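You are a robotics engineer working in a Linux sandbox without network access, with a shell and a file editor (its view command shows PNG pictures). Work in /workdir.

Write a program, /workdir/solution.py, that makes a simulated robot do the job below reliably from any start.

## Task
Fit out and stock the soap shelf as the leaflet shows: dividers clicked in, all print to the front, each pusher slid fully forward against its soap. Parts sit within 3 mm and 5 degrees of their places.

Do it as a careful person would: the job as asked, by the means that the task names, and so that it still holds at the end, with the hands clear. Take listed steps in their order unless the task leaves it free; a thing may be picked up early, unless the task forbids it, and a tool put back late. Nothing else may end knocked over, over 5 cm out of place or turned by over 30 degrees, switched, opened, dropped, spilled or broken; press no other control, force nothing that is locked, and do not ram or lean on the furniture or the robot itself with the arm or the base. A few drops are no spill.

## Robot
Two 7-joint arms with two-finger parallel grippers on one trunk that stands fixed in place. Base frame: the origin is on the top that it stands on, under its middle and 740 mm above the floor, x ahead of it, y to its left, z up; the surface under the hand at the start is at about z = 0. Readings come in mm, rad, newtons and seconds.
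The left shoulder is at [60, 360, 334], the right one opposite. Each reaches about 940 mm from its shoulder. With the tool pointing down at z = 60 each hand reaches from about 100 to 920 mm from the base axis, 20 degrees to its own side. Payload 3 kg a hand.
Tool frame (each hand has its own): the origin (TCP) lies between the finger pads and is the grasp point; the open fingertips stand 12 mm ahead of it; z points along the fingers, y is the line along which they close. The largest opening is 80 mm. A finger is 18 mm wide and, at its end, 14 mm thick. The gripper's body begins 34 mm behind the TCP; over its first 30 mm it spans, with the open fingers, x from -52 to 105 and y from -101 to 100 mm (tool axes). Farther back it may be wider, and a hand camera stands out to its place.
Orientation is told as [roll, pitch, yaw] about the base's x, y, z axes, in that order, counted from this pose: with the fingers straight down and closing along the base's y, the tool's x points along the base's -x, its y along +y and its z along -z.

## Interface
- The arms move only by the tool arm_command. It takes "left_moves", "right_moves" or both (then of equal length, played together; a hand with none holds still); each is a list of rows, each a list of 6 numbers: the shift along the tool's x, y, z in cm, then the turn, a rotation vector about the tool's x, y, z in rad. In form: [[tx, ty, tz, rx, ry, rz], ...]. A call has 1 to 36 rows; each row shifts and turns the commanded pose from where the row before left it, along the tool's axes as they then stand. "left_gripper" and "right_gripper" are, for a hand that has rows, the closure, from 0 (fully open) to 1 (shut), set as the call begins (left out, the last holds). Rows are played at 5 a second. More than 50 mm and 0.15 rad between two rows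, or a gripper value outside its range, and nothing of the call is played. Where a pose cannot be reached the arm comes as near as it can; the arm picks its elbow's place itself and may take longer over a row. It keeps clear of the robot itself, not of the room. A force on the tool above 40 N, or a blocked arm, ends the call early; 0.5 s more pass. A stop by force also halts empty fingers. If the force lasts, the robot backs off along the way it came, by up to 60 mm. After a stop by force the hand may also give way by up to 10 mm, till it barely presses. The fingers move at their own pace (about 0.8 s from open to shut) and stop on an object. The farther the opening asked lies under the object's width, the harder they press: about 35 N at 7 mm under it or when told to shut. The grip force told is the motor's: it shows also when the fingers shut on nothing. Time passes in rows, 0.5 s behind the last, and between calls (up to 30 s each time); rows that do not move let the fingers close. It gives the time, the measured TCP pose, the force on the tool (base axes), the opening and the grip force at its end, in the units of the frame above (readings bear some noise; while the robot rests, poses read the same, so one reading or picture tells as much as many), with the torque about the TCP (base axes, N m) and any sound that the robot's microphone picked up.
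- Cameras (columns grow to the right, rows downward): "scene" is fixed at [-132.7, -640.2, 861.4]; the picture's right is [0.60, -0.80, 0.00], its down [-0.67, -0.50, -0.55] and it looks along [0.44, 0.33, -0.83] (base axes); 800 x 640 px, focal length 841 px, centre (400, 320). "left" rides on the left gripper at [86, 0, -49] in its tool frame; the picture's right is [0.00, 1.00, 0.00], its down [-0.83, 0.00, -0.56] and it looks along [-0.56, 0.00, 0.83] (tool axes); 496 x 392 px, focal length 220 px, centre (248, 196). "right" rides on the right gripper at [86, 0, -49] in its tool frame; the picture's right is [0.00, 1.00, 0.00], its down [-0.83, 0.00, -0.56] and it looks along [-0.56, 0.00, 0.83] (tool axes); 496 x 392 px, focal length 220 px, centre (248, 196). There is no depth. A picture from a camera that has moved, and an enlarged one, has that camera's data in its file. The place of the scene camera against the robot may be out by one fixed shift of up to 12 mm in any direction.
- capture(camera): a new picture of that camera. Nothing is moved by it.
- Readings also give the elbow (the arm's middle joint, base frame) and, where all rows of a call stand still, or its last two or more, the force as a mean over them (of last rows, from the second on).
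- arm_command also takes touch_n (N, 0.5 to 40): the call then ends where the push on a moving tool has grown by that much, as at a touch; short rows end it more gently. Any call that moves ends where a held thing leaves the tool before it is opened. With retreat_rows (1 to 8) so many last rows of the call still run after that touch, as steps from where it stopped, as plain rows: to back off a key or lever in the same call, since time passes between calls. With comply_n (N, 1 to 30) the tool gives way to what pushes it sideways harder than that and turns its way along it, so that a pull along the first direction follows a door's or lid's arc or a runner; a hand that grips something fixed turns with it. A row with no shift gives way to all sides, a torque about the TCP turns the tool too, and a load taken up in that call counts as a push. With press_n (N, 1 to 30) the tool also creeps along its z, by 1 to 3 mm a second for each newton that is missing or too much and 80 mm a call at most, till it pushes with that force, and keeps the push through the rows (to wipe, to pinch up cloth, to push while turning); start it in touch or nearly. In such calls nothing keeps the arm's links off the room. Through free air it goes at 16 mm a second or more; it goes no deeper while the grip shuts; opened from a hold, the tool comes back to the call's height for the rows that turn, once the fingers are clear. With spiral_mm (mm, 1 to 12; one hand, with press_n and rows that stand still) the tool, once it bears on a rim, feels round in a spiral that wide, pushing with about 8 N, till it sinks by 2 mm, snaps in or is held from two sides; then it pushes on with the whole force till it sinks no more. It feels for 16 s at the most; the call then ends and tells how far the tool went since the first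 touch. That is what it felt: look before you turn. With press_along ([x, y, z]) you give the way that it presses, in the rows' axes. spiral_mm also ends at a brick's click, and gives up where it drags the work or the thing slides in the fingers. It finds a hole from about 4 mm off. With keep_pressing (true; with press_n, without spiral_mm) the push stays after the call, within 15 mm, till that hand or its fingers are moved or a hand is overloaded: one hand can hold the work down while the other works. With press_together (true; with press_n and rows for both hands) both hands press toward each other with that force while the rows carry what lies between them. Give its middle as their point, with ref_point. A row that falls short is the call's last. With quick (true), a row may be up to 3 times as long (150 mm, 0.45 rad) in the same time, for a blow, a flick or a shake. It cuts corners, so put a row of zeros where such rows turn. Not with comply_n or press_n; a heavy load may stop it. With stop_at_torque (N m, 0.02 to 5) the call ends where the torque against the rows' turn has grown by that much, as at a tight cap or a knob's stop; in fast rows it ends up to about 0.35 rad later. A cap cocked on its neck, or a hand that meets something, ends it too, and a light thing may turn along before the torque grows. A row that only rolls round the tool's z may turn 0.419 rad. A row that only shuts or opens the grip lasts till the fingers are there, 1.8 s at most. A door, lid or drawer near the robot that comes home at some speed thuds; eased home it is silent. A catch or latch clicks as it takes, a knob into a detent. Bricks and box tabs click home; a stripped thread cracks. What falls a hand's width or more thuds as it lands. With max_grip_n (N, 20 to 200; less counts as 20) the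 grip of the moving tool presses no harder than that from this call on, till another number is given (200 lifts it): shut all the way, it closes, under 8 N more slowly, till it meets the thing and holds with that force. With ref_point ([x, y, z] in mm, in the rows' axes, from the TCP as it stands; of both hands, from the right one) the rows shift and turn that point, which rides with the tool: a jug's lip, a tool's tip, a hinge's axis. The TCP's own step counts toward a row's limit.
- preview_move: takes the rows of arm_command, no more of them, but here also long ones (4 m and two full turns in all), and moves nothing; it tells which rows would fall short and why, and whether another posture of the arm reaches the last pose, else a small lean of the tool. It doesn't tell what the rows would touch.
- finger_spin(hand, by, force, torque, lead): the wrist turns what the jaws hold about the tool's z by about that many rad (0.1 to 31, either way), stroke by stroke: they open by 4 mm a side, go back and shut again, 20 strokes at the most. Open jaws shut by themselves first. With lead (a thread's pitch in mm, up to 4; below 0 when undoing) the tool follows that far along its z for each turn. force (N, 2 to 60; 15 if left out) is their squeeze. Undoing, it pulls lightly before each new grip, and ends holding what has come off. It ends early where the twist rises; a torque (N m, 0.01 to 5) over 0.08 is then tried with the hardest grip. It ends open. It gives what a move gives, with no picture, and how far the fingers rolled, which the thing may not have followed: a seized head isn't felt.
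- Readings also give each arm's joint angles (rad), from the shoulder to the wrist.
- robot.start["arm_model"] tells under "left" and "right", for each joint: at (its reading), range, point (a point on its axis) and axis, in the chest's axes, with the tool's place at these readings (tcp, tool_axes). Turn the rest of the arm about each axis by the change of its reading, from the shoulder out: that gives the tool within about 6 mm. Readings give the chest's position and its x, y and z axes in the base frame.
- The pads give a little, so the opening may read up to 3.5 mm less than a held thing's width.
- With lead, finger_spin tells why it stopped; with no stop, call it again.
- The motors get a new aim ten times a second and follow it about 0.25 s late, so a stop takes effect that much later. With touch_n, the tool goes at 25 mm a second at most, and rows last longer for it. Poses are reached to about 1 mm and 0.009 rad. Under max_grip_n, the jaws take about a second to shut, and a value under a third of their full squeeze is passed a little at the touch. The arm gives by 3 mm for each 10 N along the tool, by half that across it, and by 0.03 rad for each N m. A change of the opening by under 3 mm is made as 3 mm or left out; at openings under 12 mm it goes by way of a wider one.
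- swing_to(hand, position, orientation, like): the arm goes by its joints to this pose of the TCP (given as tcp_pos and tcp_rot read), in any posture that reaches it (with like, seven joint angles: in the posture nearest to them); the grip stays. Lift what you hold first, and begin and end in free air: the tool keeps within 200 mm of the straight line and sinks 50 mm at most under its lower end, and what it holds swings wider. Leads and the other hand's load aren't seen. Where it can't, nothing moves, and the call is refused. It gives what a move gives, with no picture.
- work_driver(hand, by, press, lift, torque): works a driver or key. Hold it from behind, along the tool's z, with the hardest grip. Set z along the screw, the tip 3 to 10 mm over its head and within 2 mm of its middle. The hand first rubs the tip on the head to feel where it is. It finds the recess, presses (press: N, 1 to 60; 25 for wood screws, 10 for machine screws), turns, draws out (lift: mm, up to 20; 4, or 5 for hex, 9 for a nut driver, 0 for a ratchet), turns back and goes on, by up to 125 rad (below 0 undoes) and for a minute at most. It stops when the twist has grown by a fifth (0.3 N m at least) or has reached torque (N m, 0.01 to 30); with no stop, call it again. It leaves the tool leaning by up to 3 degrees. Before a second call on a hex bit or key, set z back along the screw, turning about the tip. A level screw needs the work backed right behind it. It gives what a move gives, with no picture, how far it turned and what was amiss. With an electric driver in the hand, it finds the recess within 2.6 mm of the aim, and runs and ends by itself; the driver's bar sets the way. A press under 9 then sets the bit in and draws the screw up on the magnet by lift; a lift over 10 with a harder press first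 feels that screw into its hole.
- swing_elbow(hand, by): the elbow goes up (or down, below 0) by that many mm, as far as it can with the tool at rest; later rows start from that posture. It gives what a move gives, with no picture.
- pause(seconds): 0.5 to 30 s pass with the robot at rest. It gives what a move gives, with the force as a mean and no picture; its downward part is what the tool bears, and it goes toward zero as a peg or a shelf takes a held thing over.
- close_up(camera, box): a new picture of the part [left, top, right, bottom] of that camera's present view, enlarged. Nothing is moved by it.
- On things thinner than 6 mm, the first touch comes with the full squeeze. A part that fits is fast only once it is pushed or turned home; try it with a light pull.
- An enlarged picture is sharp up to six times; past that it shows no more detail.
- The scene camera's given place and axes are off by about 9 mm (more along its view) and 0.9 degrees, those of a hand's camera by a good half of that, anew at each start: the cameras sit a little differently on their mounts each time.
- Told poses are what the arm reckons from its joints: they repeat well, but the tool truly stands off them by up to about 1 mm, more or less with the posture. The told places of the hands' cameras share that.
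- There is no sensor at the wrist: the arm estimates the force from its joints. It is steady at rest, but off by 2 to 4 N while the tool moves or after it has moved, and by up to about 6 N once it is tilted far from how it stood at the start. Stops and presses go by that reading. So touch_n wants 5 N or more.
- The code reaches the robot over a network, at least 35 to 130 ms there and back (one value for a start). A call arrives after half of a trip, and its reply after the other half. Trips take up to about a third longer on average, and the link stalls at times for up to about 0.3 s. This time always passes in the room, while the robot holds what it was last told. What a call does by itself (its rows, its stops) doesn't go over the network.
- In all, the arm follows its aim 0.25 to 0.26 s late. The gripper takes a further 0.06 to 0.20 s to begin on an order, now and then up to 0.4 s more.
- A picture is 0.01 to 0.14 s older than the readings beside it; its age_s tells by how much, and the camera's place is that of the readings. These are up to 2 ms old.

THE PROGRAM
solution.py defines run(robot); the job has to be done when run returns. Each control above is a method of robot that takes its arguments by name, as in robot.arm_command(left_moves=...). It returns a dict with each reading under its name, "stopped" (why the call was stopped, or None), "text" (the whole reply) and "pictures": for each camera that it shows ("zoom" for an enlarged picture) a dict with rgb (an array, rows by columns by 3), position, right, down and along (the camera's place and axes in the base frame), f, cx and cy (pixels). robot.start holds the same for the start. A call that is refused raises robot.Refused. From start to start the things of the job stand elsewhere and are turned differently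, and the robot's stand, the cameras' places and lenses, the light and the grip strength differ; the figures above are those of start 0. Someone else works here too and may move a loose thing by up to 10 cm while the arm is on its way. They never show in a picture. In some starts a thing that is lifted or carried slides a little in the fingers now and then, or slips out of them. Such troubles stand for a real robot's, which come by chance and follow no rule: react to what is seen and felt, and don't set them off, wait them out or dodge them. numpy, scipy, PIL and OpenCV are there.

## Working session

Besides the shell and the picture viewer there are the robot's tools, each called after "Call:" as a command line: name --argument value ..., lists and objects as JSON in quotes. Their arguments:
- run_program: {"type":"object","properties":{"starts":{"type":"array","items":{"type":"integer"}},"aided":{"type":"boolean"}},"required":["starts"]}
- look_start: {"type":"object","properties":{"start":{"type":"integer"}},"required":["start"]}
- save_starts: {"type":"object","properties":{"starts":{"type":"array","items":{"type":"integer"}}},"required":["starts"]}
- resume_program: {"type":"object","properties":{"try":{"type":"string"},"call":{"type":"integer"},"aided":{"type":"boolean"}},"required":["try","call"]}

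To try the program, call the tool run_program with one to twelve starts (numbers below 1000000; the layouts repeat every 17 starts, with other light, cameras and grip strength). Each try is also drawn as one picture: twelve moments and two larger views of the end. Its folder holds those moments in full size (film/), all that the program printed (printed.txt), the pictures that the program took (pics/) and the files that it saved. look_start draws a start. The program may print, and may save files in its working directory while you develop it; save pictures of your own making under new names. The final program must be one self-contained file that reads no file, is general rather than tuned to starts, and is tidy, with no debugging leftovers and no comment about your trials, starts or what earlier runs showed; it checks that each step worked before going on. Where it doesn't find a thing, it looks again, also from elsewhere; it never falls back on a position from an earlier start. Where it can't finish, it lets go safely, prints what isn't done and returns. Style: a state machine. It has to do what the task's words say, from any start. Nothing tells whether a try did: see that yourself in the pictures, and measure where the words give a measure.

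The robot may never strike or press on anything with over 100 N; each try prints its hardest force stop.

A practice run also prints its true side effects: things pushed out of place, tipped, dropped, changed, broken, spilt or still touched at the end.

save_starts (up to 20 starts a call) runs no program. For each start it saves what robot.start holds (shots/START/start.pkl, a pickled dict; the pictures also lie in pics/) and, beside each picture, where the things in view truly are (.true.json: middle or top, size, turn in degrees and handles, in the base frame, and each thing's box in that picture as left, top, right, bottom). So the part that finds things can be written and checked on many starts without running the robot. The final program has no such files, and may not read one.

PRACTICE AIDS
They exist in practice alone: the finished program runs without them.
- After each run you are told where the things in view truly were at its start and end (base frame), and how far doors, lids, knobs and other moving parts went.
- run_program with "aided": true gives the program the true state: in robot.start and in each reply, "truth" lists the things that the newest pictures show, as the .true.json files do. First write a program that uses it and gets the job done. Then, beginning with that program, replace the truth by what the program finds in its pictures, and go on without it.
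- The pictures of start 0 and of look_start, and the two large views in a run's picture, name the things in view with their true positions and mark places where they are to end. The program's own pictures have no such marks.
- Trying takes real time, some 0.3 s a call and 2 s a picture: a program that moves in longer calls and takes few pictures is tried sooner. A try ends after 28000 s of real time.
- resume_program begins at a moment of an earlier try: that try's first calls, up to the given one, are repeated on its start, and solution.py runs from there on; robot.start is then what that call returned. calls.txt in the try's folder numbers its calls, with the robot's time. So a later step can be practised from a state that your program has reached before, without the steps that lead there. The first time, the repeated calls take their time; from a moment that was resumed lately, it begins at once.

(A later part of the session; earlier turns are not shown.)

```bash
cd /workdir && wc -l src/*.py && cat src/70_job.py
```

```text
    18 src/00_head.py
   131 src/10_geometry.py
   118 src/20_chain.py
   234 src/30_shapes.py
   416 src/40_vision.py
   137 src/45_fallen.py
   303 src/50_arms.py
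   307 src/60_scene.py
   268 src/65_plans.py
   111 src/68_crew.py
   546 src/70_job.py
     5 src/90_run.py
  2594 total


# ----------------------------------------------------------------------------------- the job

WHOLE_TABLE = (0, 720, -720, 720, 3.0)
SEARCH = ((0, 0), (0, 1.6), (0, -1.6), (1.6, 0), (-1.6, 0), (0, 3.4), (0, -3.4), (3.4, 0), (-3.4, 0))
MOST_TROUBLES = 30
UPRIGHT = {SIGN: (-3.4, 3.4), TICKET: (-2.1, 2.1), STOP: (-1.4, np.inf)}   # a top from its slot, in mm


class Stuck(Exception):
    """The job cannot be finished."""


class Job(Crew):
    """The state machine. Each state is a method that returns the next state."""

    def __init__(self, robot):
        super().__init__(robot)
        self.refused, self.steps = robot.Refused, leaflet_steps()
        self.outlooks, self.views, self.calibrated = list(OUTLOOKS), [], []
        self.wanted, self.barred = [], collections.defaultdict(set)
        self.part = self.place = self.leg = self.busy = None
        self.leaning, self.leans = {}, collections.defaultdict(list)
        self.troubles = self.setbacks = self.inspections = 0

    def run(self, state):
        while state:
            DEV.state(self, state)  # dev
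            try:
                state = state()
            except (Trouble, self.refused) as why:
                DEV.log('TROUBLE', why)  # dev
                self.troubles, self.setbacks = self.troubles + 1, self.setbacks + 1
                print(f'{why}; trying again')
                state = self.recover if self.troubles < MOST_TROUBLES else self.give_up
            except Stuck as why:
                DEV.log('STUCK', why)  # dev
                print(why)
                state = self.give_up

    # ---- finding the things

    def survey(self):
        """Look over the table, each time from new points."""
        if not self.outlooks:
            raise Stuck('not all the things of the job are to be seen')
        if not self.views:
            for arm in self.arms:
                arm.glide(raised(arm.pose, 400 - arm.pose[2, 3]))
        self.views += self.look_over(self.outlooks.pop(0))
        if not all(thing.stands() or self.scene.find(thing, self.views, Ground(*WHOLE_TABLE))
                   for thing in (self.scene.shelf, self.scene.leaflet)):
            return self.survey
        self.unseen = [unseen(0, 740, -700, 700, 165)]
        return self.calibrate

    def calibrate(self):
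        """Learn how each camera sits on its hand, from views of the shelf all round."""
        shelf = self.scene.shelf
        middle = apply(shelf.pose, (-15, 0, RAIL_Z))
        for arm in (arm for arm in self.arms if arm not in self.calibrated):
            views = []
            for yaw, lean, distance in ((0, 0, 250), (1.5, 0, 250), (2.8, 0, 250), (0, 25, 380),
                                        (-1.5, 0, 250), (-2.8, 0, 250)):
                if self.visit(arm, [viewpoint(middle, distance + more, yaw * less, lean)
                                    for less in (1, 0.85) for more in (0, 50)]):
                    views.append(arm.look(shelf.corners(18)))
            self.park(arm)
            if not self.scene.calibrate(arm.camera, views):
                shelf.seat, self.views = None, []
                return self.survey
            self.calibrated.append(arm)
        return self.take_stock

    def take_stock(self):
        scene, ground = self.scene, Ground(*WHOLE_TABLE)
        scene.find(scene.leaflet, self.views, ground)
        if not all([thing.stands() or scene.find(thing, self.views, ground)
                    for thing in (scene.stand, scene.rack, scene.holder, *scene.boxes)]):
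            return self.survey
        scene.name_tickets(self.views)
        DEV.scene(self)  # dev
        self.unseen, self.outlooks, self.views = [], None, []
        return self.next_step

    def search(self):
        """Find a part that has fallen or been moved, and see what else has changed there."""
        scene, part = self.scene, self.scene.lost()[0]
        for point, reach in self.likely_spots(part):
            x, y = point[:2]
            self.unseen = [unseen(x - 150, x + 150, y - 150, y + 150, 150)]
            views = self.look_round(point * (1, 1, 0), 330)
            if scene.hunt(part, views, point, reach):
                middle, corners = part.middle(), part.corners(25)
                scene.review(views, point, reach, part)
                scene.lose(part, part.last_seen[-1])
                if scene.hunt(part, self.look_round(middle, 270, corners), middle, 40):
                    self.unseen, self.barred[part] = [], set()
                    self.note_if_placed(part)
                    return self.next_step
        raise Stuck(f'the {part.name} is not to be found')

    def likely_spots(self, part):
        yield apply(part.last_seen[0], part.shape.middle), 230
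        for outlooks in OUTLOOKS[:2]:
            hunt = Hunt(self.look_over(outlooks), part, self.scene.things())
            for seed in hunt.seeds(np.array([200.0, 0, 0]), 700, 3):
                yield seed, 120

    def note_if_placed(self, part):
        """A part that has come to stand in an empty place of its own may stay there."""
        for place in itertools.chain(*self.steps):
            distance, angle = apart(self.scene.shelf.pose @ place.seat, part.pose)
            if (place.takes(part) and not place.filled() and part.shape is not DIVIDER
                    and len(part.flips) == 1 and distance < 2.5 and angle < 0.07):
                place.fill(part, self.scene.shelf)

    # ---- choosing what to do

    def next_step(self):
        if self.scene.lost():
            return self.search
        for step in self.steps:
            self.wanted = [place for place in step if not place.filled()]
            if self.wanted:
                return self.push if self.wanted[0].shape is PUSHER else self.choose
        return self.inspect

    def planner(self, part, place):
        return Planner(self.arms, self.busy, self.obstacles(part), part,
                       self.scene.shelf.pose @ place.seat, place.rim, self.barred[part])

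    def choose(self):
        """Settle on a part, its place, the arm and the grip. What has fallen comes first."""
        free = [part for part in self.scene.parts if part.host is not self.scene.shelf]
        firsts = {place.flavour: place for place in reversed(self.wanted)}.values()
        fallen = [part for part in free if part.last_seen]
        for parts, places in ((fallen, self.wanted), (free, firsts), (free, self.wanted)):
            planners = [(self.planner(part, place), place)
                        for place, part in itertools.product(places, parts) if place.takes(part)]
            best = np.inf, None, None, None
            for way, good_enough in ((Planner.direct, 0), (Planner.relayed, HAND_OVER_COST + 5)):
                for planner, place in planners:
                    if best[0] > good_enough + 3.5:
                        best = min(best, (*way(planner), planner.part, place), key=lambda plan: plan[0])
            if best[1]:
                _, (self.leg, *_), self.part, self.place = best
                DEV.log('  plan', self.part.name, self.part.pose[:2, 3].round(), self.place.name, 'cost %.1f' % best[0], [(l.arm.side, l.grip.label, l.short, round(l.lift)) for l in best[1]])  # dev
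                return self.approach
        if any(self.barred.values()):
            self.barred.clear()
            raise Trouble(f'no grip has served for the {self.wanted[0].name}')
        raise Stuck(f'no grip serves for the {self.wanted[0].name}')

    # ---- taking a part

    def approach(self):
        """Go above the part and see whether it is still where it was."""
        scene, part, (_, arm, grip, opening, _, lift) = self.scene, self.part, self.leg
        self.busy, planned = arm, part.pose
        self.park(arm.other, planned)
        arm.jaws(opening)
        if not self.go(arm, path_from(planned @ grip.tool, lift)):
            self.barred[part].add(('take', arm, grip.kind))
            return self.choose
        if part.host:
            views = [arm.look(part.host.corners(10))]
            seen = scene.sight(part.host, views, (10, 10, 1, 0, 0, 0.06)) is not None
        else:
            seen = scene.sight_part(part, [arm.look(part.corners(16))], 10, 0.2)
        if not seen:
            raise Trouble(f'the {part.name} is not where it was')
        distance, angle = apart(planned, part.pose)
        return self.choose if distance > 12 or angle > 0.2 else self.grasp

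    def grasp(self):
        scene, part, (_, arm, grip, opening, _, lift) = self.scene, self.part, self.leg
        self.barred[part].add(('take', arm, grip.kind))
        arm.move(above(part.pose @ grip.tool, grip.overlap + 14))
        pose = scene.pose_of(part, [arm.look(part.corners(1))], 3, 0.04)
        if pose is None:
            raise Trouble(f'the {part.name} is not where it was')
        take = pose @ grip.tool
        arm.move(above(take, grip.overlap + 5))
        if grip.pinch:
            arm.glide(above(take, -3), 2, touch_n=7)
        elif arm.glide(take, 5, touch_n=7):
            raise Trouble(f'the fingers met something beside the {part.name}')
        if not self.close_on(arm, grip, pose):
            arm.jaws(opening)
            scene.lose(part)
            raise Trouble(f'the fingers did not close on the {part.name}')
        self.barred[part].clear()
        part.last_seen, start = [pose], arm.pose
        arm.move(above(start, 30), 8)
        arm.move(above(start, lift), 20)
        return self.hold

    def close_on(self, arm, grip, pose):
        """Shut the fingers on the part, and tell whether they have it."""
        arm.jaws(0, grip.force)
        DEV.log('   closed', arm.width, arm.force, step_of(inverse(grip.tool) @ inverse(pose) @ arm.pose))  # dev
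        if abs(arm.width - grip.width) > 2.5:
            return False
        self.part.seat, self.part.host = grip.squared(inverse(arm.pose) @ pose), arm
        arm.load, arm.grip, self.busy = self.part, grip, arm
        return True

    # ---- with the part in a hand

    def hold(self):
        """See how the part sits in the hand, and find the way on from there."""
        arm, part = self.busy, self.part
        self.scene.sight_load(part, [arm.look(part.corners(8))], first=True)
        if len(part.flips) > 1:
            return self.show
        distance, angle = apart(arm.grip.tool, inverse(part.seat))
        grip = arm.grip if distance < 3 and angle < 0.06 else arm.grip.at(part.seat)
        planner = self.planner(part, self.place)
        self.leg = planner.leg('give', arm, grip)
        if self.leg:
            return self.carry
        for passes in PASSES:
            legs = planner.onward(arm, grip, passes)[1]
            if legs:
                self.leg = legs[0]
                self.barred[part].add(('pass', grip.kind, self.leg.grip.kind))
                DEV.log('  onward', [(l.arm.side, l.grip.label, l.short, round(l.lift)) for l in legs])  # dev
                return self.hand_over
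        self.set_down(arm)
        raise Trouble(f'the {part.name} cannot be put in as it is held')

    def show(self):
        """Let the other camera see on which side the print is."""
        arm, part = self.busy, self.part
        doubts = len(part.flips)
        face = PRINTS[part.shape][0]
        if self.meet(arm, [face @ viewpoint(np.zeros(3), 170, yaw, 0) for yaw in np.arange(8) * np.pi / 4]):
            views = [arm.other.look(part.corners(10))]
            self.scene.sight_load(part, views, first=True)
            self.park(arm.other, arm.pose)
        if len(part.flips) == doubts:
            part.flips = part.flips[:1]
        return self.hold

    def hand_over(self):
        """Pass the part to the other hand, which takes it as it has to be put in."""
        giver, part, (_, taker, grip, *_) = self.busy, self.part, self.leg
        taker.jaws(grip.wide)
        if not self.meet(giver, [grip.tool]):
            return self.hold
        pose = part.pose
        for back, shift in ((60, 8), (grip.overlap + 8, 3)):
            pose = self.scene.pose_in_air(part, pose, [taker.look(part.corners(8))], shift)
            taker.move(behind(pose @ grip.tool, back), 15)
        if taker.glide(pose @ grip.tool, 5, touch_n=7):
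            raise Trouble(f'the {taker.side} hand met something beside the {part.name}')
        if not self.close_on(taker, grip, pose):
            taker.jaws(grip.wide)
            raise Trouble(f'the {taker.side} hand did not close on the {part.name}')
        giver.load = None
        giver.jaws(giver.grip.loose)
        giver.glide(behind(giver.pose, 90), 15)
        self.park(giver, taker.pose)
        return self.hold

    def set_down(self, arm):
        """Lower the load onto a free spot of the table, and let go of it."""
        part, ground = arm.load, Ground(180, 560, -560, 560, 40.0)
        spots = ground.xy[ground.clear_of(blocks_of(self.obstacles()), part.shape.high.max() / 2 + 70, 5)]
        for x, y in sorted(spots, key=lambda spot: np.linalg.norm(spot - arm.pose[:2, 3]))[:12]:
            tool = frame(x, y, 0, yaw_of(arm.pose @ FINGERS_DOWN)) @ FINGERS_DOWN
            tool = raised(tool, -min(part.shape.foot(tool @ part.seat), -12))
            self.park(arm.other, tool)
            if self.go(arm, path_from(tool, SAFE_Z)):
                arm.move(raised(tool, 15))
                break
        arm.glide(raised(arm.pose, -5 - part.shape.foot(part.pose)), 5, touch_n=7)
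        self.scene.lose(part)
        arm.load = None
        arm.jaws(arm.grip.wide)

    # ---- putting it into the shelf

    def carry(self):
        arm, part = self.busy, self.part
        goal = self.scene.shelf.pose @ self.place.seat
        self.park(arm.other, goal)
        if self.go(arm, path_from(goal @ inverse(part.seat), self.leg.lift)):
            return self.insert
        self.barred[part].add(('give', arm, self.leg.grip.kind))
        return self.hold

    def shelf_seen(self, views, spread):
        """The shelf's pose as these pictures have it; after a setback, else as the look round had it."""
        pose = self.scene.sight(self.scene.shelf, views, spread)
        if pose is None and not self.setbacks:
            raise Trouble('the shelf is not where it was')
        return self.scene.shelf.pose if pose is None else pose

    def insert(self):
        """Line the part up over its place and feel it in, trying a little to each side if need be."""
        arm, part, place, short = self.busy, self.part, self.place, self.leg.short
        depth = place.rim - place.seat[2, 3]
        goal = self.shelf_seen([arm.look(self.scene.shelf.corners(0))],
                               (8, 8, 2, 0.005, 0.005, 0.03)) @ place.seat
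        views = [arm.look(part.corners(8))]
        if arm.grip.width < 10 and (self.setbacks or part.shape is not DIVIDER):
            views += self.look_across(arm)
        self.scene.sight_load(part, views, first=len(views) > 1)
        arm.move(goal @ frame(z=depth + 10) @ inverse(part.seat), 15)
        views = [arm.look(), arm.look(part.corners(8))]
        goal = self.shelf_seen(views, (2, 2, 2, 0.005, 0.005, 0.01)) @ place.seat
        self.scene.sight_load(part, views[1:])

        def height():
            return (inverse(goal) @ part.pose)[2, 3]

        def sink(by, pace, **options):
            return arm.glide(raised(arm.pose, -by), pace, **options)

        enough, arm.snapped = max(short + 1, depth - 5), False
        for dx, dy in SEARCH:
            for over in (5, 3, 1.5):
                arm.glide(goal @ frame(dx, dy, depth + over) @ inverse(part.seat), 3, touch_n=10)
            sink(height() - (short or -6), 4 if part.shape is BOX else 2, touch_n=7)
            DEV.log('   touched', part.name, (dx, dy), (inverse(goal) @ part.pose)[:3, 3], depth)  # dev
            if height() > enough and part.shape is not BOX:
                sink(7, 1, touch_n=20 if part.shape is DIVIDER else 13, comply_n=1)
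                DEV.log('   complied', (inverse(goal) @ part.pose)[:3, 3])  # dev
            if -4 < height() < enough:
                break
            arm.glide(raised(arm.pose, max(8, depth + 5 - height())), 4)
            self.scene.sight_load(part, [arm.look(part.corners(8))])
        else:
            if self.setbacks:
                self.barred[part].add(('give', arm, self.leg.grip.kind))
            raise Trouble(f'the {part.name} did not go in')
        if part.shape is DIVIDER:
            for force in (27, 36):
                if not arm.snapped:
                    sink(height() + force / 2, 1.5, touch_n=force)
            if not arm.snapped and height() > 1.5:
                raise Trouble('the divider did not click in')
        elif height() > short + 1:
            sink(height() - (short or -3), 2, touch_n=10)
            if height() > short + 3.5:
                raise Trouble(f'the {part.name} did not go all the way in')
        DEV.log('   seated', (inverse(goal) @ part.pose)[:3, 3], DEV.text[:40])  # dev
        if part.shape is STOP:     # with its foot at the rear of the slot it cannot fall against the soap
            arm.glide(goal @ frame(1.2) @ inverse(goal) @ arm.pose)
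        return self.release

    def release(self):
        arm, part, scene = self.busy, self.part, self.scene
        arm.load, part.last_seen = None, []
        self.place.fill(part, scene.shelf)
        arm.jaws(self.leg.opening)
        start = arm.pose
        arm.move(above(start, 30), 10)
        arm.glide(above(start, self.leg.lift - 10))
        if part.shape is not DIVIDER and scene.gone(part, [arm.look(part.corners(5))]):
            scene.lose(part)
            raise Trouble(f'the {part.name} does not stand in its place')
        self.setbacks = 0
        return self.next_step

    # ---- with the shut fingers

    def reach_in(self, ways, opening=0):
        """Bring a hand to the top of the easiest way: each is a cost, a path out and a tool pose.

        Gives the arm and that pose, or nothing twice.
        """
        things, options = self.obstacles(), []
        for arm, (cost, path, tool) in itertools.product(self.arms, ways):
            space = Space(arm, things, arm.balls(opening), arm.other.rest_for(path[0]))
            cost += space.postures(path)[1].min(initial=np.inf) + crowding(things, path[0])
            if np.isfinite(cost):
                options.append((cost + 0.4 * (arm is not self.busy), arm, path, tool))
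        for _, arm, path, tool in sorted(options, key=lambda option: option[0])[:6]:
            self.busy = arm
            self.park(arm.other, path[0])
            arm.jaws(opening)
            if self.go(arm, path):
                return arm, tool
        return None, None

    def push(self):
        """Slide a pusher forward with the shut fingers until its soap stands at the front."""
        scene, place = self.scene, self.wanted[0]
        pusher = next(pusher for pusher in scene.pushers if place.takes(pusher))
        ways = []
        for yaw in (0, np.pi):
            behind_it = frame(PUSHER.high[0] + 9, 0, 77 - RUNNER_Z, yaw) @ FINGERS_DOWN
            start, end = pusher.pose @ frame(5) @ behind_it, scene.shelf.pose @ place.seat @ behind_it
            path = [between(end, start, share) for share in (0, 0.33, 0.66)] + path_from(start, 65)
            ways.append((0, path, behind_it))
        arm, behind_it = self.reach_in(ways)
        if not arm:
            raise Trouble(f'there is no way to the {pusher.name}')
        shelf = self.shelf_seen([arm.look()], (8, 8, 2, 0.005, 0.005, 0.03))
        start = shelf @ pusher.seat @ frame(5) @ behind_it
        arm.move(raised(start, 20))
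        if arm.glide(start, 5, touch_n=7):
            raise Trouble(f'the fingers met something behind the {pusher.name}')
        end = shelf @ place.seat @ frame(-3) @ behind_it
        for _ in range(6):
            stopped = arm.glide(end, 4, touch_n=6)
            DEV.log('   pushed', (inverse(shelf @ place.seat @ behind_it) @ arm.pose)[:3, 3], arm.force)  # dev
            if not stopped or apart(arm.pose, end)[0] < 6:
                break
        reached = arm.pose
        arm.glide(shelf @ frame(4) @ inverse(shelf) @ arm.pose)
        arm.glide(raised(arm.pose, 70))
        for box in scene.contents(scene.shelf):
            if box.shape is BOX and box.flavour == place.flavour:
                box.seat[0, 3] = LANE_FRONT + (16 if box.seat[0, 3] < -30 else 48)
        place.fill(pusher, scene.shelf)
        shelf = self.shelf_seen([arm.look()], (8, 8, 2, 0.005, 0.005, 0.03))
        left = (inverse(shelf @ place.seat) @ reached @ inverse(behind_it))[0, 3]
        DEV.log('   pusher left', left)  # dev
        if left > 2:
            pusher.seat = frame(left) @ place.seat
            raise Trouble(f'the {pusher.name} is not fully forward')
        return self.next_step

    # ---- the end, and troubles

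    def inspect(self):
        """Look at the finished shelf from all sides."""
        middle, self.leaning = self.scene.shelf.middle(), {}
        self.scene.review(self.look_round(middle, 380, self.scene.shelf.corners(50)), middle, 150)
        if not self.scene.lost():
            return self.gauge
        self.inspections += 1
        return self.next_step if self.inspections < 5 else self.finish

    def gauge(self):
        """See from straight above how the plates stand in their loose slots."""
        scene, shelf = self.scene, self.scene.shelf
        self.leaning = {}
        for shapes, x, z in (((SIGN,), SIGN_X, 130), ((STOP, TICKET), TICKET_X, STRIP_Z)):
            plates = [part for part in scene.contents(shelf) if part.shape in shapes]
            arm = self.hover(apply(shelf.pose, (x, 0, z)), yaw_of(shelf.pose))
            view = arm.look(np.concatenate([part.corners(15) for part in plates]))
            seen = scene.sight(shelf, [view], (4, 4, 2, 0.005, 0.005, 0.02))
            for part in plates:
                lean = scene.lean_of(part, shelf.pose if seen is None else seen, arm.look(part.corners(10)))
                if not UPRIGHT[part.shape][0] < lean < UPRIGHT[part.shape][1]:
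                    self.leaning[part] = lean
        return self.straighten

    def hover(self, point, yaw):
        """Bring a camera straight over a point, and give its arm."""
        poses = [viewpoint(point, distance, yaw + quarter * np.pi / 2, 20 * (1 - quarter % 2))
                 for distance in (200, 260) for quarter in (1, -1, 0, 2)]
        for arm in sorted(self.arms, key=lambda arm: arm is not self.busy):
            self.park(arm.other, frame(*point))
            if self.visit(arm, poses):
                self.busy = arm
                return arm
        raise Trouble('there is no way to look down on the shelf')

    def straighten(self):
        """Set the plates that lean upright, the sign last. Each try learns from those before it."""
        parts = [part for part in self.leaning if len(self.leans[part]) < 8]
        for part in [part for part in parts if part.shape is not SIGN] or parts:
            sides, side = self.leans[part], np.sign(self.leaning[part])
            sides.append(side)
            if part.shape is SIGN:
                self.rock(part, 1.2 - 0.7 * sum(sides[1:]))
            else:
                outcomes = [after for before, after in zip(sides, sides[1:]) if before == side]
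                self.tip_back(part, side, 0.6 * side * sum(outcomes) - 1.2 * (part.shape is STOP))
        return self.gauge if parts else self.finish

    def rock(self, sign, rest):
        """Tip the sign forward between open fingers, which sets its foot against the slot's rear wall,
        and then back until its top is so far behind the slot's middle."""
        tools = [frame(0, 0, SIGN.height, yaw) @ FINGERS_DOWN for yaw in (np.pi / 2, -np.pi / 2)]
        arm, tool = self.reach_in([(0, path_from(sign.pose @ tool, 75), tool) for tool in tools], 34)
        if arm:
            arm.move(raised(sign.pose @ tool, 20))
            if not arm.glide(sign.pose @ tool, 4, touch_n=7):
                slack = (arm.width - 3) / 2
                for top in (-9 - slack, slack - 3):
                    arm.glide(sign.pose @ frame(top) @ tool, 2, touch_n=7)
                arm.ease(sign.pose @ frame(slack + rest) @ tool)
                arm.glide(sign.pose @ tool, 3)
            arm.move(raised(arm.pose, 70), 10)

    def tip_back(self, part, side, past):
        """Push the top of a plate with the side of the shut fingers, to so far past its slot's middle."""
        shelf, ways, below_top, aside = self.scene.shelf.pose, [], 5 * (side < 0), frame(8 * side)
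        for lean, roll, yaw in itertools.product((0.1, 0.2, 0.3, 0.4), (0, 0.25, -0.25), (0, np.pi)):
            end = (part.seat @ frame(-side * past, 0, part.shape.height - below_top, 0, -lean, roll)
                   @ frame(9 * side, 0, 7 + below_top, yaw) @ FINGERS_DOWN)
            path = [shelf @ end, *path_from(shelf @ aside @ end, 75)]
            if min(hand_room(self.obstacles(part), pose, 0, (0, 20, 45)) for pose in path[:2]) > 2:
                ways.append((3 * lean + 3 * abs(roll), path, end))
        arm, end = self.reach_in(ways)
        if arm:
            start, end = shelf @ aside @ end, shelf @ end
            arm.move(raised(start, 12))
            if not arm.glide(start, 4, touch_n=7):
                arm.ease(end)
                DEV.log('   nudged', part.name, side, arm.pose[:3, 3], step_of(end)[3:])  # dev
                arm.glide(between(start, end, 0.3), 1)
            arm.move(raised(arm.pose, 70), 10)

    def recover(self):
        """Get clear, see how things stand where the trouble was, and go on from there."""
        for arm in self.arms:
            if arm.load and arm.width < 0.4 * arm.grip.width:
                self.scene.lose(arm.load, *arm.load.last_seen)
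                arm.load = None
        self.back_off()
        if self.outlooks is not None:
            return self.survey
        if not self.scene.lost():
            point = self.busy.pose[:3, 3] * (1, 1, 0)
            self.scene.review(self.look_round(point, 330), point, 230)
        return self.hold if self.busy.load else self.next_step

    def give_up(self):
        """Let go safely of what is held."""
        try:
            for arm in self.arms:
                if arm.load:
                    self.set_down(arm)
            self.back_off()
        except (Trouble, self.refused) as why:
            print(why)
        return self.finish

    def finish(self):
        try:
            for arm in self.arms:
                self.park(arm)
        except (Trouble, self.refused) as why:
            print(why)
        missing = [place.name for place in itertools.chain(*self.steps) if not place.filled()]
        missing += [f'{part.name} (it leans)' for part in self.leaning]
        print('Not done: ' + ', '.join(missing) if missing else 'The shelf is fitted out and stocked.')
```

```bash
cd /workdir && cat src/00_head.py src/50_arms.py src/68_crew.py
```

```text
"""Fit out and stock the soap shelf as its leaflet shows.

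Lengths are in mm, poses are 4 x 4 matrices in the base frame. Every thing has its origin in the
middle of its foot, z up, and its print (if any) on the side that faces its own -x.
"""
import bisect
import collections
import copy
import functools
import itertools

import cv2
import numpy as np
from scipy import ndimage
from scipy.sparse.csgraph import dijkstra
from scipy.spatial.distance import cdist
from scipy.spatial.transform import Rotation



# -------------------------------------------------------------------------------------- arms

SAFE_Z = 125.0                     # hands and loads travel with their lowest point above this
SHOULDER_MARGIN = 20.0             # the robot keeps this much more distance from the other shoulder
STILL = [0.0] * 6
RESTS = np.array([[-1.40, -0.60, 0.45, 2.46, 0.30, 1.25, -0.3],     # hand out to the side, with
                  [-0.87, -0.65, 0.00, 2.47, 0.00, 1.30, 0.0],      # the shoulder turned in
                  [-0.30, -0.65, -0.52, 2.47, -0.32, 1.28, 0.3],    # different ways
                  [0.20, -0.72, -0.89, 2.37, -0.56, 1.32, 0.3],
                  [0.50, -0.64, -1.06, 2.23, -0.57, 1.30, 0.3],
                  [0.75, -0.80, -1.16, 2.17, -0.73, 1.42, 0.4]])


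def above(tool, height):
    """The pose so far over a tool pose, setting out square to the line along which it closes."""
    return frame(*(height * Z - min(height, 40) * tool[2, 1] * tool[:3, 1])) @ tool


def behind(tool, distance):
    return tool @ frame(z=-distance)


def path_from(tool, length, way=above):
    return [way(tool, part) for part in np.linspace(0, length, int(length / 22) + 2)]


def rows_through(poses):
    return [(step_of(inverse(a) @ b) * (0.1, 0.1, 0.1, 1, 1, 1)).tolist()
            for a, b in zip(poses, poses[1:])]


class Trouble(Exception):
    """A step did not go as it should."""


class Slip(Trouble):
    """What a hand held has left its fingers."""


class Space:
    """How much room the postures of one arm leave to the things and to the robot itself."""

    def __init__(self, arm, things, on_tool, other_q=None):
        self.chain, self.on_tool = arm.chain, on_tool
        self.solids = Solids([(t.pose, block) for t in things
                              for block in (t.shape.blocks if t.host is None else [t.shape.bounds])])
        self.shunned = blocks_of(t for t in things if t.shape is SHELF and arm.load)
        other_q = arm.other.q if other_q is None else other_q
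        centres, self.other_radii = arm.other.chain.balls(other_q[None], arm.other.balls())
        self.other_centres = centres[0]
        self.other_radii[2] += SHOULDER_MARGIN
        link = np.r_[self.chain.ball_link, np.full(len(on_tool), 7)]
        self.pairs = np.nonzero((link[:, None] >= 5) & (link <= 1)
                                | (link[:, None] == 7) & (link <= 3))
        self.swinging = np.arange(len(link)) >= 4
        self.hand, self.other_hand = link == 7, len(self.chain.ball_link)

    def room(self, q, floor=0.0, hand=True):
        """The least gap of each posture. Without hand, it may near the things and the other hand."""
        centres, radii = self.chain.balls(q, self.on_tool)
        judged = self.swinging if hand else self.swinging & ~self.hand
        things = np.minimum(self.solids.distance(centres[:, judged]), centres[:, judged, 2] - floor)
        other = cdist(centres.reshape(-1, 3), self.other_centres) - self.other_radii
        other = other.reshape(len(q), len(radii), -1)
        if not hand:
            other[:, self.hand, self.other_hand - 2:] = np.inf
            other[:, self.other_hand - 2:, self.other_hand:] = np.inf
        other = other.min(2)
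        a, b = self.pairs
        own = np.linalg.norm(centres[:, a] - centres[:, b], axis=2) - radii[a] - radii[b]
        return np.min([(things - radii[judged]).min(1), (other - radii).min(1) - 28,
                       own.min(1) + 5], 0)

    def lowest(self, q):
        centres, radii = self.chain.balls(q, self.on_tool)
        return (centres[..., 2] - radii).min(1)

    def postures(self, path):
        """Postures at the end of a path of tool poses that rows can follow, and their costs."""
        q = self.chain.solve(path[0])
        cost = np.zeros(len(q))
        for k, pose in enumerate(path):
            if len(q):
                before = q
                q, arrived = self.chain.follow(q, pose)
                slack, swing = self.chain.slack(q).min(1), abs(q - before).max(1)
                last = k == len(path) - 1
                room = self.room(q, hand=last) if last or k % 3 == 0 else np.full(len(q), 99)
                cost = np.maximum(cost, 3 * ramp(slack, 0.25, 0.03) + 3 * ramp(room, 30, 0)
                                  + 3 * ramp(swing, 0.1, 0.3))
                good = arrived & (slack > 0.03) & (room > 3) & (swing < 0.3)
                q, cost = q[good], cost[good]
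        return q, cost + 0.25 * abs(q[:, 4]) + 0.2 * abs(q[:, 2])

    def lift(self, tool, foot, rim):
        """The cost of working at a tool pose, and how far to rise from it before travelling."""
        best = np.inf, None
        for penalty, height in ((0, max(SAFE_Z, rim + 50)), (2, rim + 50), (3.5, rim + 20)):
            if penalty < best[0] and len(self.chain.solve(tool)):
                cost = penalty + self.postures(path_from(tool, height - foot))[1].min(initial=np.inf)
                best = min(best, (cost, height - foot), key=lambda option: option[0])
        return best

    def lengths(self, starts, goal):
        """How long the swings from some postures to one are. With a load, over the shelf counts more."""
        lengths = np.linalg.norm(starts - goal, axis=1)
        if self.shunned:
            q = np.linspace(starts, goal, 11)[1:-1].reshape(-1, 7)
            below = self.chain.balls(q, np.zeros((1, 4)))[0][:, -1] * (1, 1, 0)
            lengths *= 1 + 4 * (Solids(self.shunned).distance(below) < 15).reshape(9, -1).mean(0)
        return lengths + 0.1

    def route(self, start, goal, refused):
        """Postures to swing through, by the shortest free way among random stepping stones."""
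        ends = np.array([start, goal])
        floor = min(SAFE_Z - 25, self.lowest(ends).min() - 20)
        at_ends = self.room(ends, floor) - 2

        def free(q):
            away = abs(q[:, None] - ends).max(2)
            return self.room(q, floor) > np.minimum(25, (at_ends + 40 * away).min(1))

        def passable(a, b):
            line = np.linspace(a, b, int(abs(b - a).max() / 0.03) + 2)
            banned = any(abs(line - q).max(1).min() < 0.15 for q in refused)
            return not banned and free(line[::6]).all() and free(line).all()

        random, stones, known = np.random.default_rng(len(refused)), ends, {}
        for spread in (0.15, 0.3, 0.5, 0.8, 1.2, 0.4):
            new = start + (goal - start) * np.clip(random.uniform(-0.2, 1.2, (120, 1)), 0, 1)
            new = new + random.normal(0, spread, new.shape)
            new = new[self.chain.slack(new).min(1) > 0.08]
            stones = np.r_[stones, new[free(new)][:35]]
            length = np.array([self.lengths(stones, stone) for stone in stones])
            for edge in (edge for edge, passes in known.items() if not passes):
                length[edge] = length[edge[::-1]] = 0
            for _ in range(150):
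                total, after = dijkstra(length, indices=1, return_predecessors=True)
                if not np.isfinite(total[0]):
                    break
                way = [0]
                while way[-1] != 1:
                    edge = (way[-1], after[way[-1]])
                    if edge not in known:
                        known[edge] = passable(*stones[list(edge)])
                    if not known[edge]:
                        length[edge] = length[edge[::-1]] = 0
                        break
                    way.append(edge[1])
                else:
                    return stones[way]
        return None


class Arm:
    """One arm with its hand and camera: its last readings and its plain moves."""

    def __init__(self, robot, side):
        self.robot, self.side = robot, side
        self.chain, self.camera = Chain(robot.start, side), Camera(robot.start['pictures'][side])
        self.other = self.load = self.grip = None
        self.snapped = False
        self.read(robot.start)
        self.outward = 1 if side == 'left' else -1

    def read(self, reply):
        self.q = np.array(reply[self.side + '_joint angles'], float)
        self.width = reply[self.side + '_gripper_width']
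        self.force = np.array(reply[self.side + '_ft_force'], float)
        roll, pitch, yaw = reply[self.side + '_tcp_rot']
        self.pose = frame(*reply[self.side + '_tcp_pos'], yaw, pitch, roll) @ FINGERS_DOWN

    def heed(self, reply):
        """Take in a reply, and make sure that the hands still hold what they held."""
        stopped = reply['stopped']
        self.snapped |= 'snap' in reply['text']
        DEV.reply(self, reply)  # dev
        if 'left the tool' in reply['text']:
            reply = self.robot.pause(seconds=1.5)
        for arm in (self, self.other):
            arm.read(reply)
        for arm in (self, self.other):
            if arm.load and arm.width < 0.4 * arm.grip.width:
                raise Slip(f'the {arm.load.name} has slipped out of the {arm.side} hand')
        return stopped

    def balls(self, width=None, shape=None, seat=None):
        """The hand and what it holds as balls in the tool frame: as now, or as planned."""
        if width is None:
            width = self.width
            shape, seat = (self.load.shape, self.load.seat) if self.load else (None, None)
        if shape is None:
            return hand_balls(width)
        held = shape.balls()
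        return np.r_[hand_balls(width), np.c_[apply(seat, held[:, :3]), held[:, 3]]]

    def rest_for(self, pose):
        """The nearest resting posture that leaves the other hand room above a pose."""
        busy = [(*pose[:2, 3], z) for z in (150, 250, 350, 450)]
        centres, radii = self.chain.balls(RESTS, hand_balls(0))
        radii[2] += SHOULDER_MARGIN
        room = (np.linalg.norm(centres[:, :, None] - busy, axis=3).min(2) - radii).min(1)
        return RESTS[(np.minimum(room, 170) - 5 * abs(RESTS - self.q).max(1)).argmax()]

    def command(self, rows, **options):
        return self.heed(self.robot.arm_command(**{self.side + '_moves': rows}, **options))

    def glide(self, target, pace=30.0, **options):
        """Move the tool straight to a pose, by so many mm a row. Tells why it stopped, if so."""
        distance, angle = apart(self.pose, target)
        count = min(34, int(max(distance / pace, angle / 0.1)) + 1)
        rows = rows_through([between(self.pose, target, k / count) for k in range(count + 1)])
        stopped = self.command(rows + [STILL] * 2, **options)
        DEV.glide(self, target, stopped, options)  # dev
        return stopped

    def move(self, target, pace=30.0):
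        """Glide through free air."""
        for _ in range(2):
            if self.glide(target, pace):
                break
            if apart(self.pose, target)[0] < 4:
                return
        raise Trouble(f'the {self.side} hand did not get where it should')

    def ease(self, target):
        """Creep up to a pose, so as to stop neither short of it nor beyond."""
        way = unit(target[:3, 3] - self.pose[:3, 3])
        aim = frame(*-0.4 * way) @ target
        for _ in range(6):
            if self.glide(aim, 0.6, touch_n=7) or (self.pose[:3, 3] - aim[:3, 3]) @ way > -0.1:
                break

    def can_follow(self, path):
        moves = {self.side + '_moves': rows_through([self.pose, *path])}
        text = self.robot.preview_move(**moves)['text']
        if 'every row is in reach' not in text: DEV.log('   preview', text[:200])  # dev
        return 'every row is in reach' in text

    def jaws(self, width, force=200):
        closure = float(np.clip(1 - width / 80, 0, 1))
        self.command([STILL] * 7, max_grip_n=force, **{self.side + '_gripper': closure})

    def swing(self, q, pose):
        angles = np.array(angles_of(pose @ FINGERS_DOWN))
        stopped = self.heed(self.robot.swing_to(hand=self.side, position=pose[:3, 3].tolist(),
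                                                orientation=angles.tolist(), like=q.tolist()))
        DEV.swing(self, q, pose, stopped)  # dev
        if stopped:
            raise Trouble(f'the {self.side} arm was stopped on its way')

    def astray(self, q):
        """Whether some link is far from where that posture has it."""
        here, there = self.chain.balls(np.array([self.q, q]), hand_balls(0))[0][:, 4:]
        return np.linalg.norm(here - there, axis=1).max() > 45

    def travel(self, things, goal, pose):
        """Swing to a posture, round the things, in hops short enough to keep to the route."""
        space, refused = Space(self, things, self.balls()), []
        for _ in range(6):
            way = space.route(self.q, goal, refused)
            if way is None:
                return False
            hops = [q for a, b in zip(way, way[1:])
                    for q in np.linspace(a, b, int(abs(b - a).max() / 0.9) + 2)[1:]]
            for q in hops:
                halfway = (self.q + q) / 2
                try:
                    self.swing(q, pose if q is hops[-1] else self.chain.tool_pose(q))
                except self.robot.Refused as why:
                    DEV.refused(self, space, why, q)  # dev
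                    refused.append(halfway)
                    break
                if self.astray(q):
                    break
            else:
                return True
        return False

    def look(self, points=None, box=None):
        """A picture of the hand's camera: whole, or enlarged to some points or a box."""
        if points is not None:
            box = self.camera.window(self.pose, points)
        if box is None or box[2] - box[0] > 0.9 * self.camera.size[0]:
            picture = self.robot.capture(camera=self.side)['pictures'][self.side]
        else:
            picture = self.robot.close_up(camera=self.side, box=box)['pictures']['zoom']
        in_the_way = hand_shape(self.width, camera=False).placed(self.pose) + self.other.blocks()
        return View(picture, self.camera, self.pose[:3, 3], in_the_way)

    def blocks(self):
        centres, radii = self.chain.balls(self.q[None], np.zeros((0, 4)))
        links = [(frame(*c), 0.85 * r * np.tile((-1, 1), 3)) for c, r in zip(centres[0], radii)]
        return links + hand_shape(self.width).placed(self.pose)

    def look_widely(self):
        """The whole view, as four enlarged pictures that overlap a little."""
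        width, height = self.camera.size
        w, h = int(0.53 * width), int(0.53 * height)
        return [self.look(box=[int(x), int(y), int(x + w), int(y + h)])
                for x in (0, width - w) for y in (0, height - h)]


# ------------------------------------------------------------------------ both arms together

OUTLOOKS = (((430, 390, 0.6), (430, 100, 0.6)), ((400, 480, 0.2), (330, 200, 0.15)),
            ((260, 330, -0.1), (540, 20, 0.75)))


class Crew:
    """The two arms among the things: how they get about, meet and look round."""

    def __init__(self, robot):
        self.arms = left, right = Arm(robot, 'left'), Arm(robot, 'right')
        left.other, right.other = right, left
        self.scene = Scene()
        self.unseen = [unseen(0, 440, -700, 700, 165), unseen(440, 740, -700, 700, 275)]

    def obstacles(self, *without):
        return self.scene.things(*without) + self.unseen

    def go(self, arm, path):
        """Bring the tool to the end of a path, in a posture from which rows can follow it back."""
        things = self.obstacles()
        postures, costs = Space(arm, things, arm.balls()).postures(path)
        costs = costs + 0.4 * np.linalg.norm(postures - arm.q, axis=1)
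        for _ in range(4):
            if np.isfinite(costs).any():
                q = postures[costs.argmin()]
                if arm.travel(things, q, path[-1]) and (len(path) == 1 or arm.can_follow(path[-2::-1])):
                    return True
                costs[abs(postures - q).max(1) < 0.3] = np.inf
        return False

    def park(self, arm, busy_at=frame(400)):
        """Send an arm to rest; after the other one, should that be in its way."""
        def rests(one):
            q = one.rest_for(busy_at)
            return abs(one.q - q).max() < 0.2 or one.travel(self.obstacles(), q, one.chain.tool_pose(q))

        if not (rests(arm) or rests(arm.other) and rests(arm)):
            raise Trouble(f'the {arm.side} arm finds no way to its rest')

    def visit(self, arm, poses):
        """Go to the first of these poses that the arm reaches with ease."""
        space = Space(arm, self.obstacles(), arm.balls())
        return any((space.postures([pose])[1] < 2.5).any() and self.go(arm, [pose]) for pose in poses)

    def back_off(self):
        """Take the hands apart if they are together, and up if they are among the things."""
        for arm in sorted(self.arms, key=lambda arm: arm.load is not None):
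            if not arm.load and apart(arm.pose, arm.other.pose)[0] < 190:
                arm.glide(behind(arm.pose, 90), 15)
            from_body = min(((arm.pose[:3, 3] - one.chain.shoulder) * (1, 1, 0) for one in self.arms),
                            key=np.linalg.norm)
            for aside in (0, 5, 8, 15):
                missing = SAFE_Z - Space(arm, self.obstacles(), arm.balls()).lowest(arm.q[None])[0]
                if missing > 15:
                    arm.glide(frame(*aside * unit(from_body)) @ arm.pose, touch_n=7)
                    arm.glide(above(arm.pose, min(30, missing)), 8)
                    arm.glide(raised(arm.pose, max(0, missing - 30)), 20)

    def meet(self, giver, tools):
        """Hold the load out, and bring the other hand behind one of these tool poses on it."""
        for q, pose, tool in meetings(giver, tools, self.obstacles())[:4]:
            self.park(giver.other, pose)
            if (giver.travel(self.obstacles(), q, pose)
                    and self.go(giver.other, path_from(giver.load.pose @ tool, 110, behind))):
                return True
        return False

    def look_over(self, outlooks):
        """Views of the whole table."""
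        views = []
        for arm in sorted(self.arms, key=lambda arm: -arm.outward * arm.pose[1, 3]):
            self.park(arm)
        for arm in (arm for arm in self.arms if not arm.load):
            for x, y, pitch in outlooks:
                if self.go(arm, [frame(x, y * arm.outward, 480, pitch=pitch) @ FINGERS_DOWN]):
                    views += arm.look_widely()
            if arm.camera.table is None:
                arm.look().learn_table()
            self.park(arm)
        return views

    def look_across(self, arm):
        """A view, if one can be had, of the flat side of a held plate from the other hand."""
        bearing = np.arctan2(arm.pose[1, 1], arm.pose[0, 1])
        poses = [viewpoint(arm.load.middle(), distance, bearing + swerve + side, lean)
                 for lean in (-35, -20) for swerve in (0.5, -0.5, 0, 0.9, -0.9)
                 for side in (0, np.pi) for distance in (300, 380)]
        if not self.visit(arm.other, poses):
            return []
        view = arm.other.look(arm.load.corners(12))
        self.park(arm.other, arm.pose)
        return [view]

    def look_round(self, point, distance, corners=None):
        """Views of a point from all sides, whole or enlarged to some corners."""
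        views, yaws = [], [2.4, 0.8, -0.8, -2.4]
        for arm in sorted(self.arms, key=lambda arm: -arm.outward * point[1]):
            if not arm.load and len(views) < 3:
                self.park(arm.other, frame(*point))
                for yaw in sorted(yaws, key=lambda yaw: yaw * np.sign(yaw_of(arm.pose @ FINGERS_DOWN)),
                                  reverse=True):
                    poses = [viewpoint(point, distance + more, yaw + swerve, lean)
                             for lean in (-15, 0, 20) for more in (0, 70) for swerve in (0, 0.4, -0.4)]
                    if self.visit(arm, poses):
                        views.append(arm.look(corners))
                        yaws.remove(yaw)
        DEV.views('round%04d' % DEV.count, views)  # dev
        return views
```

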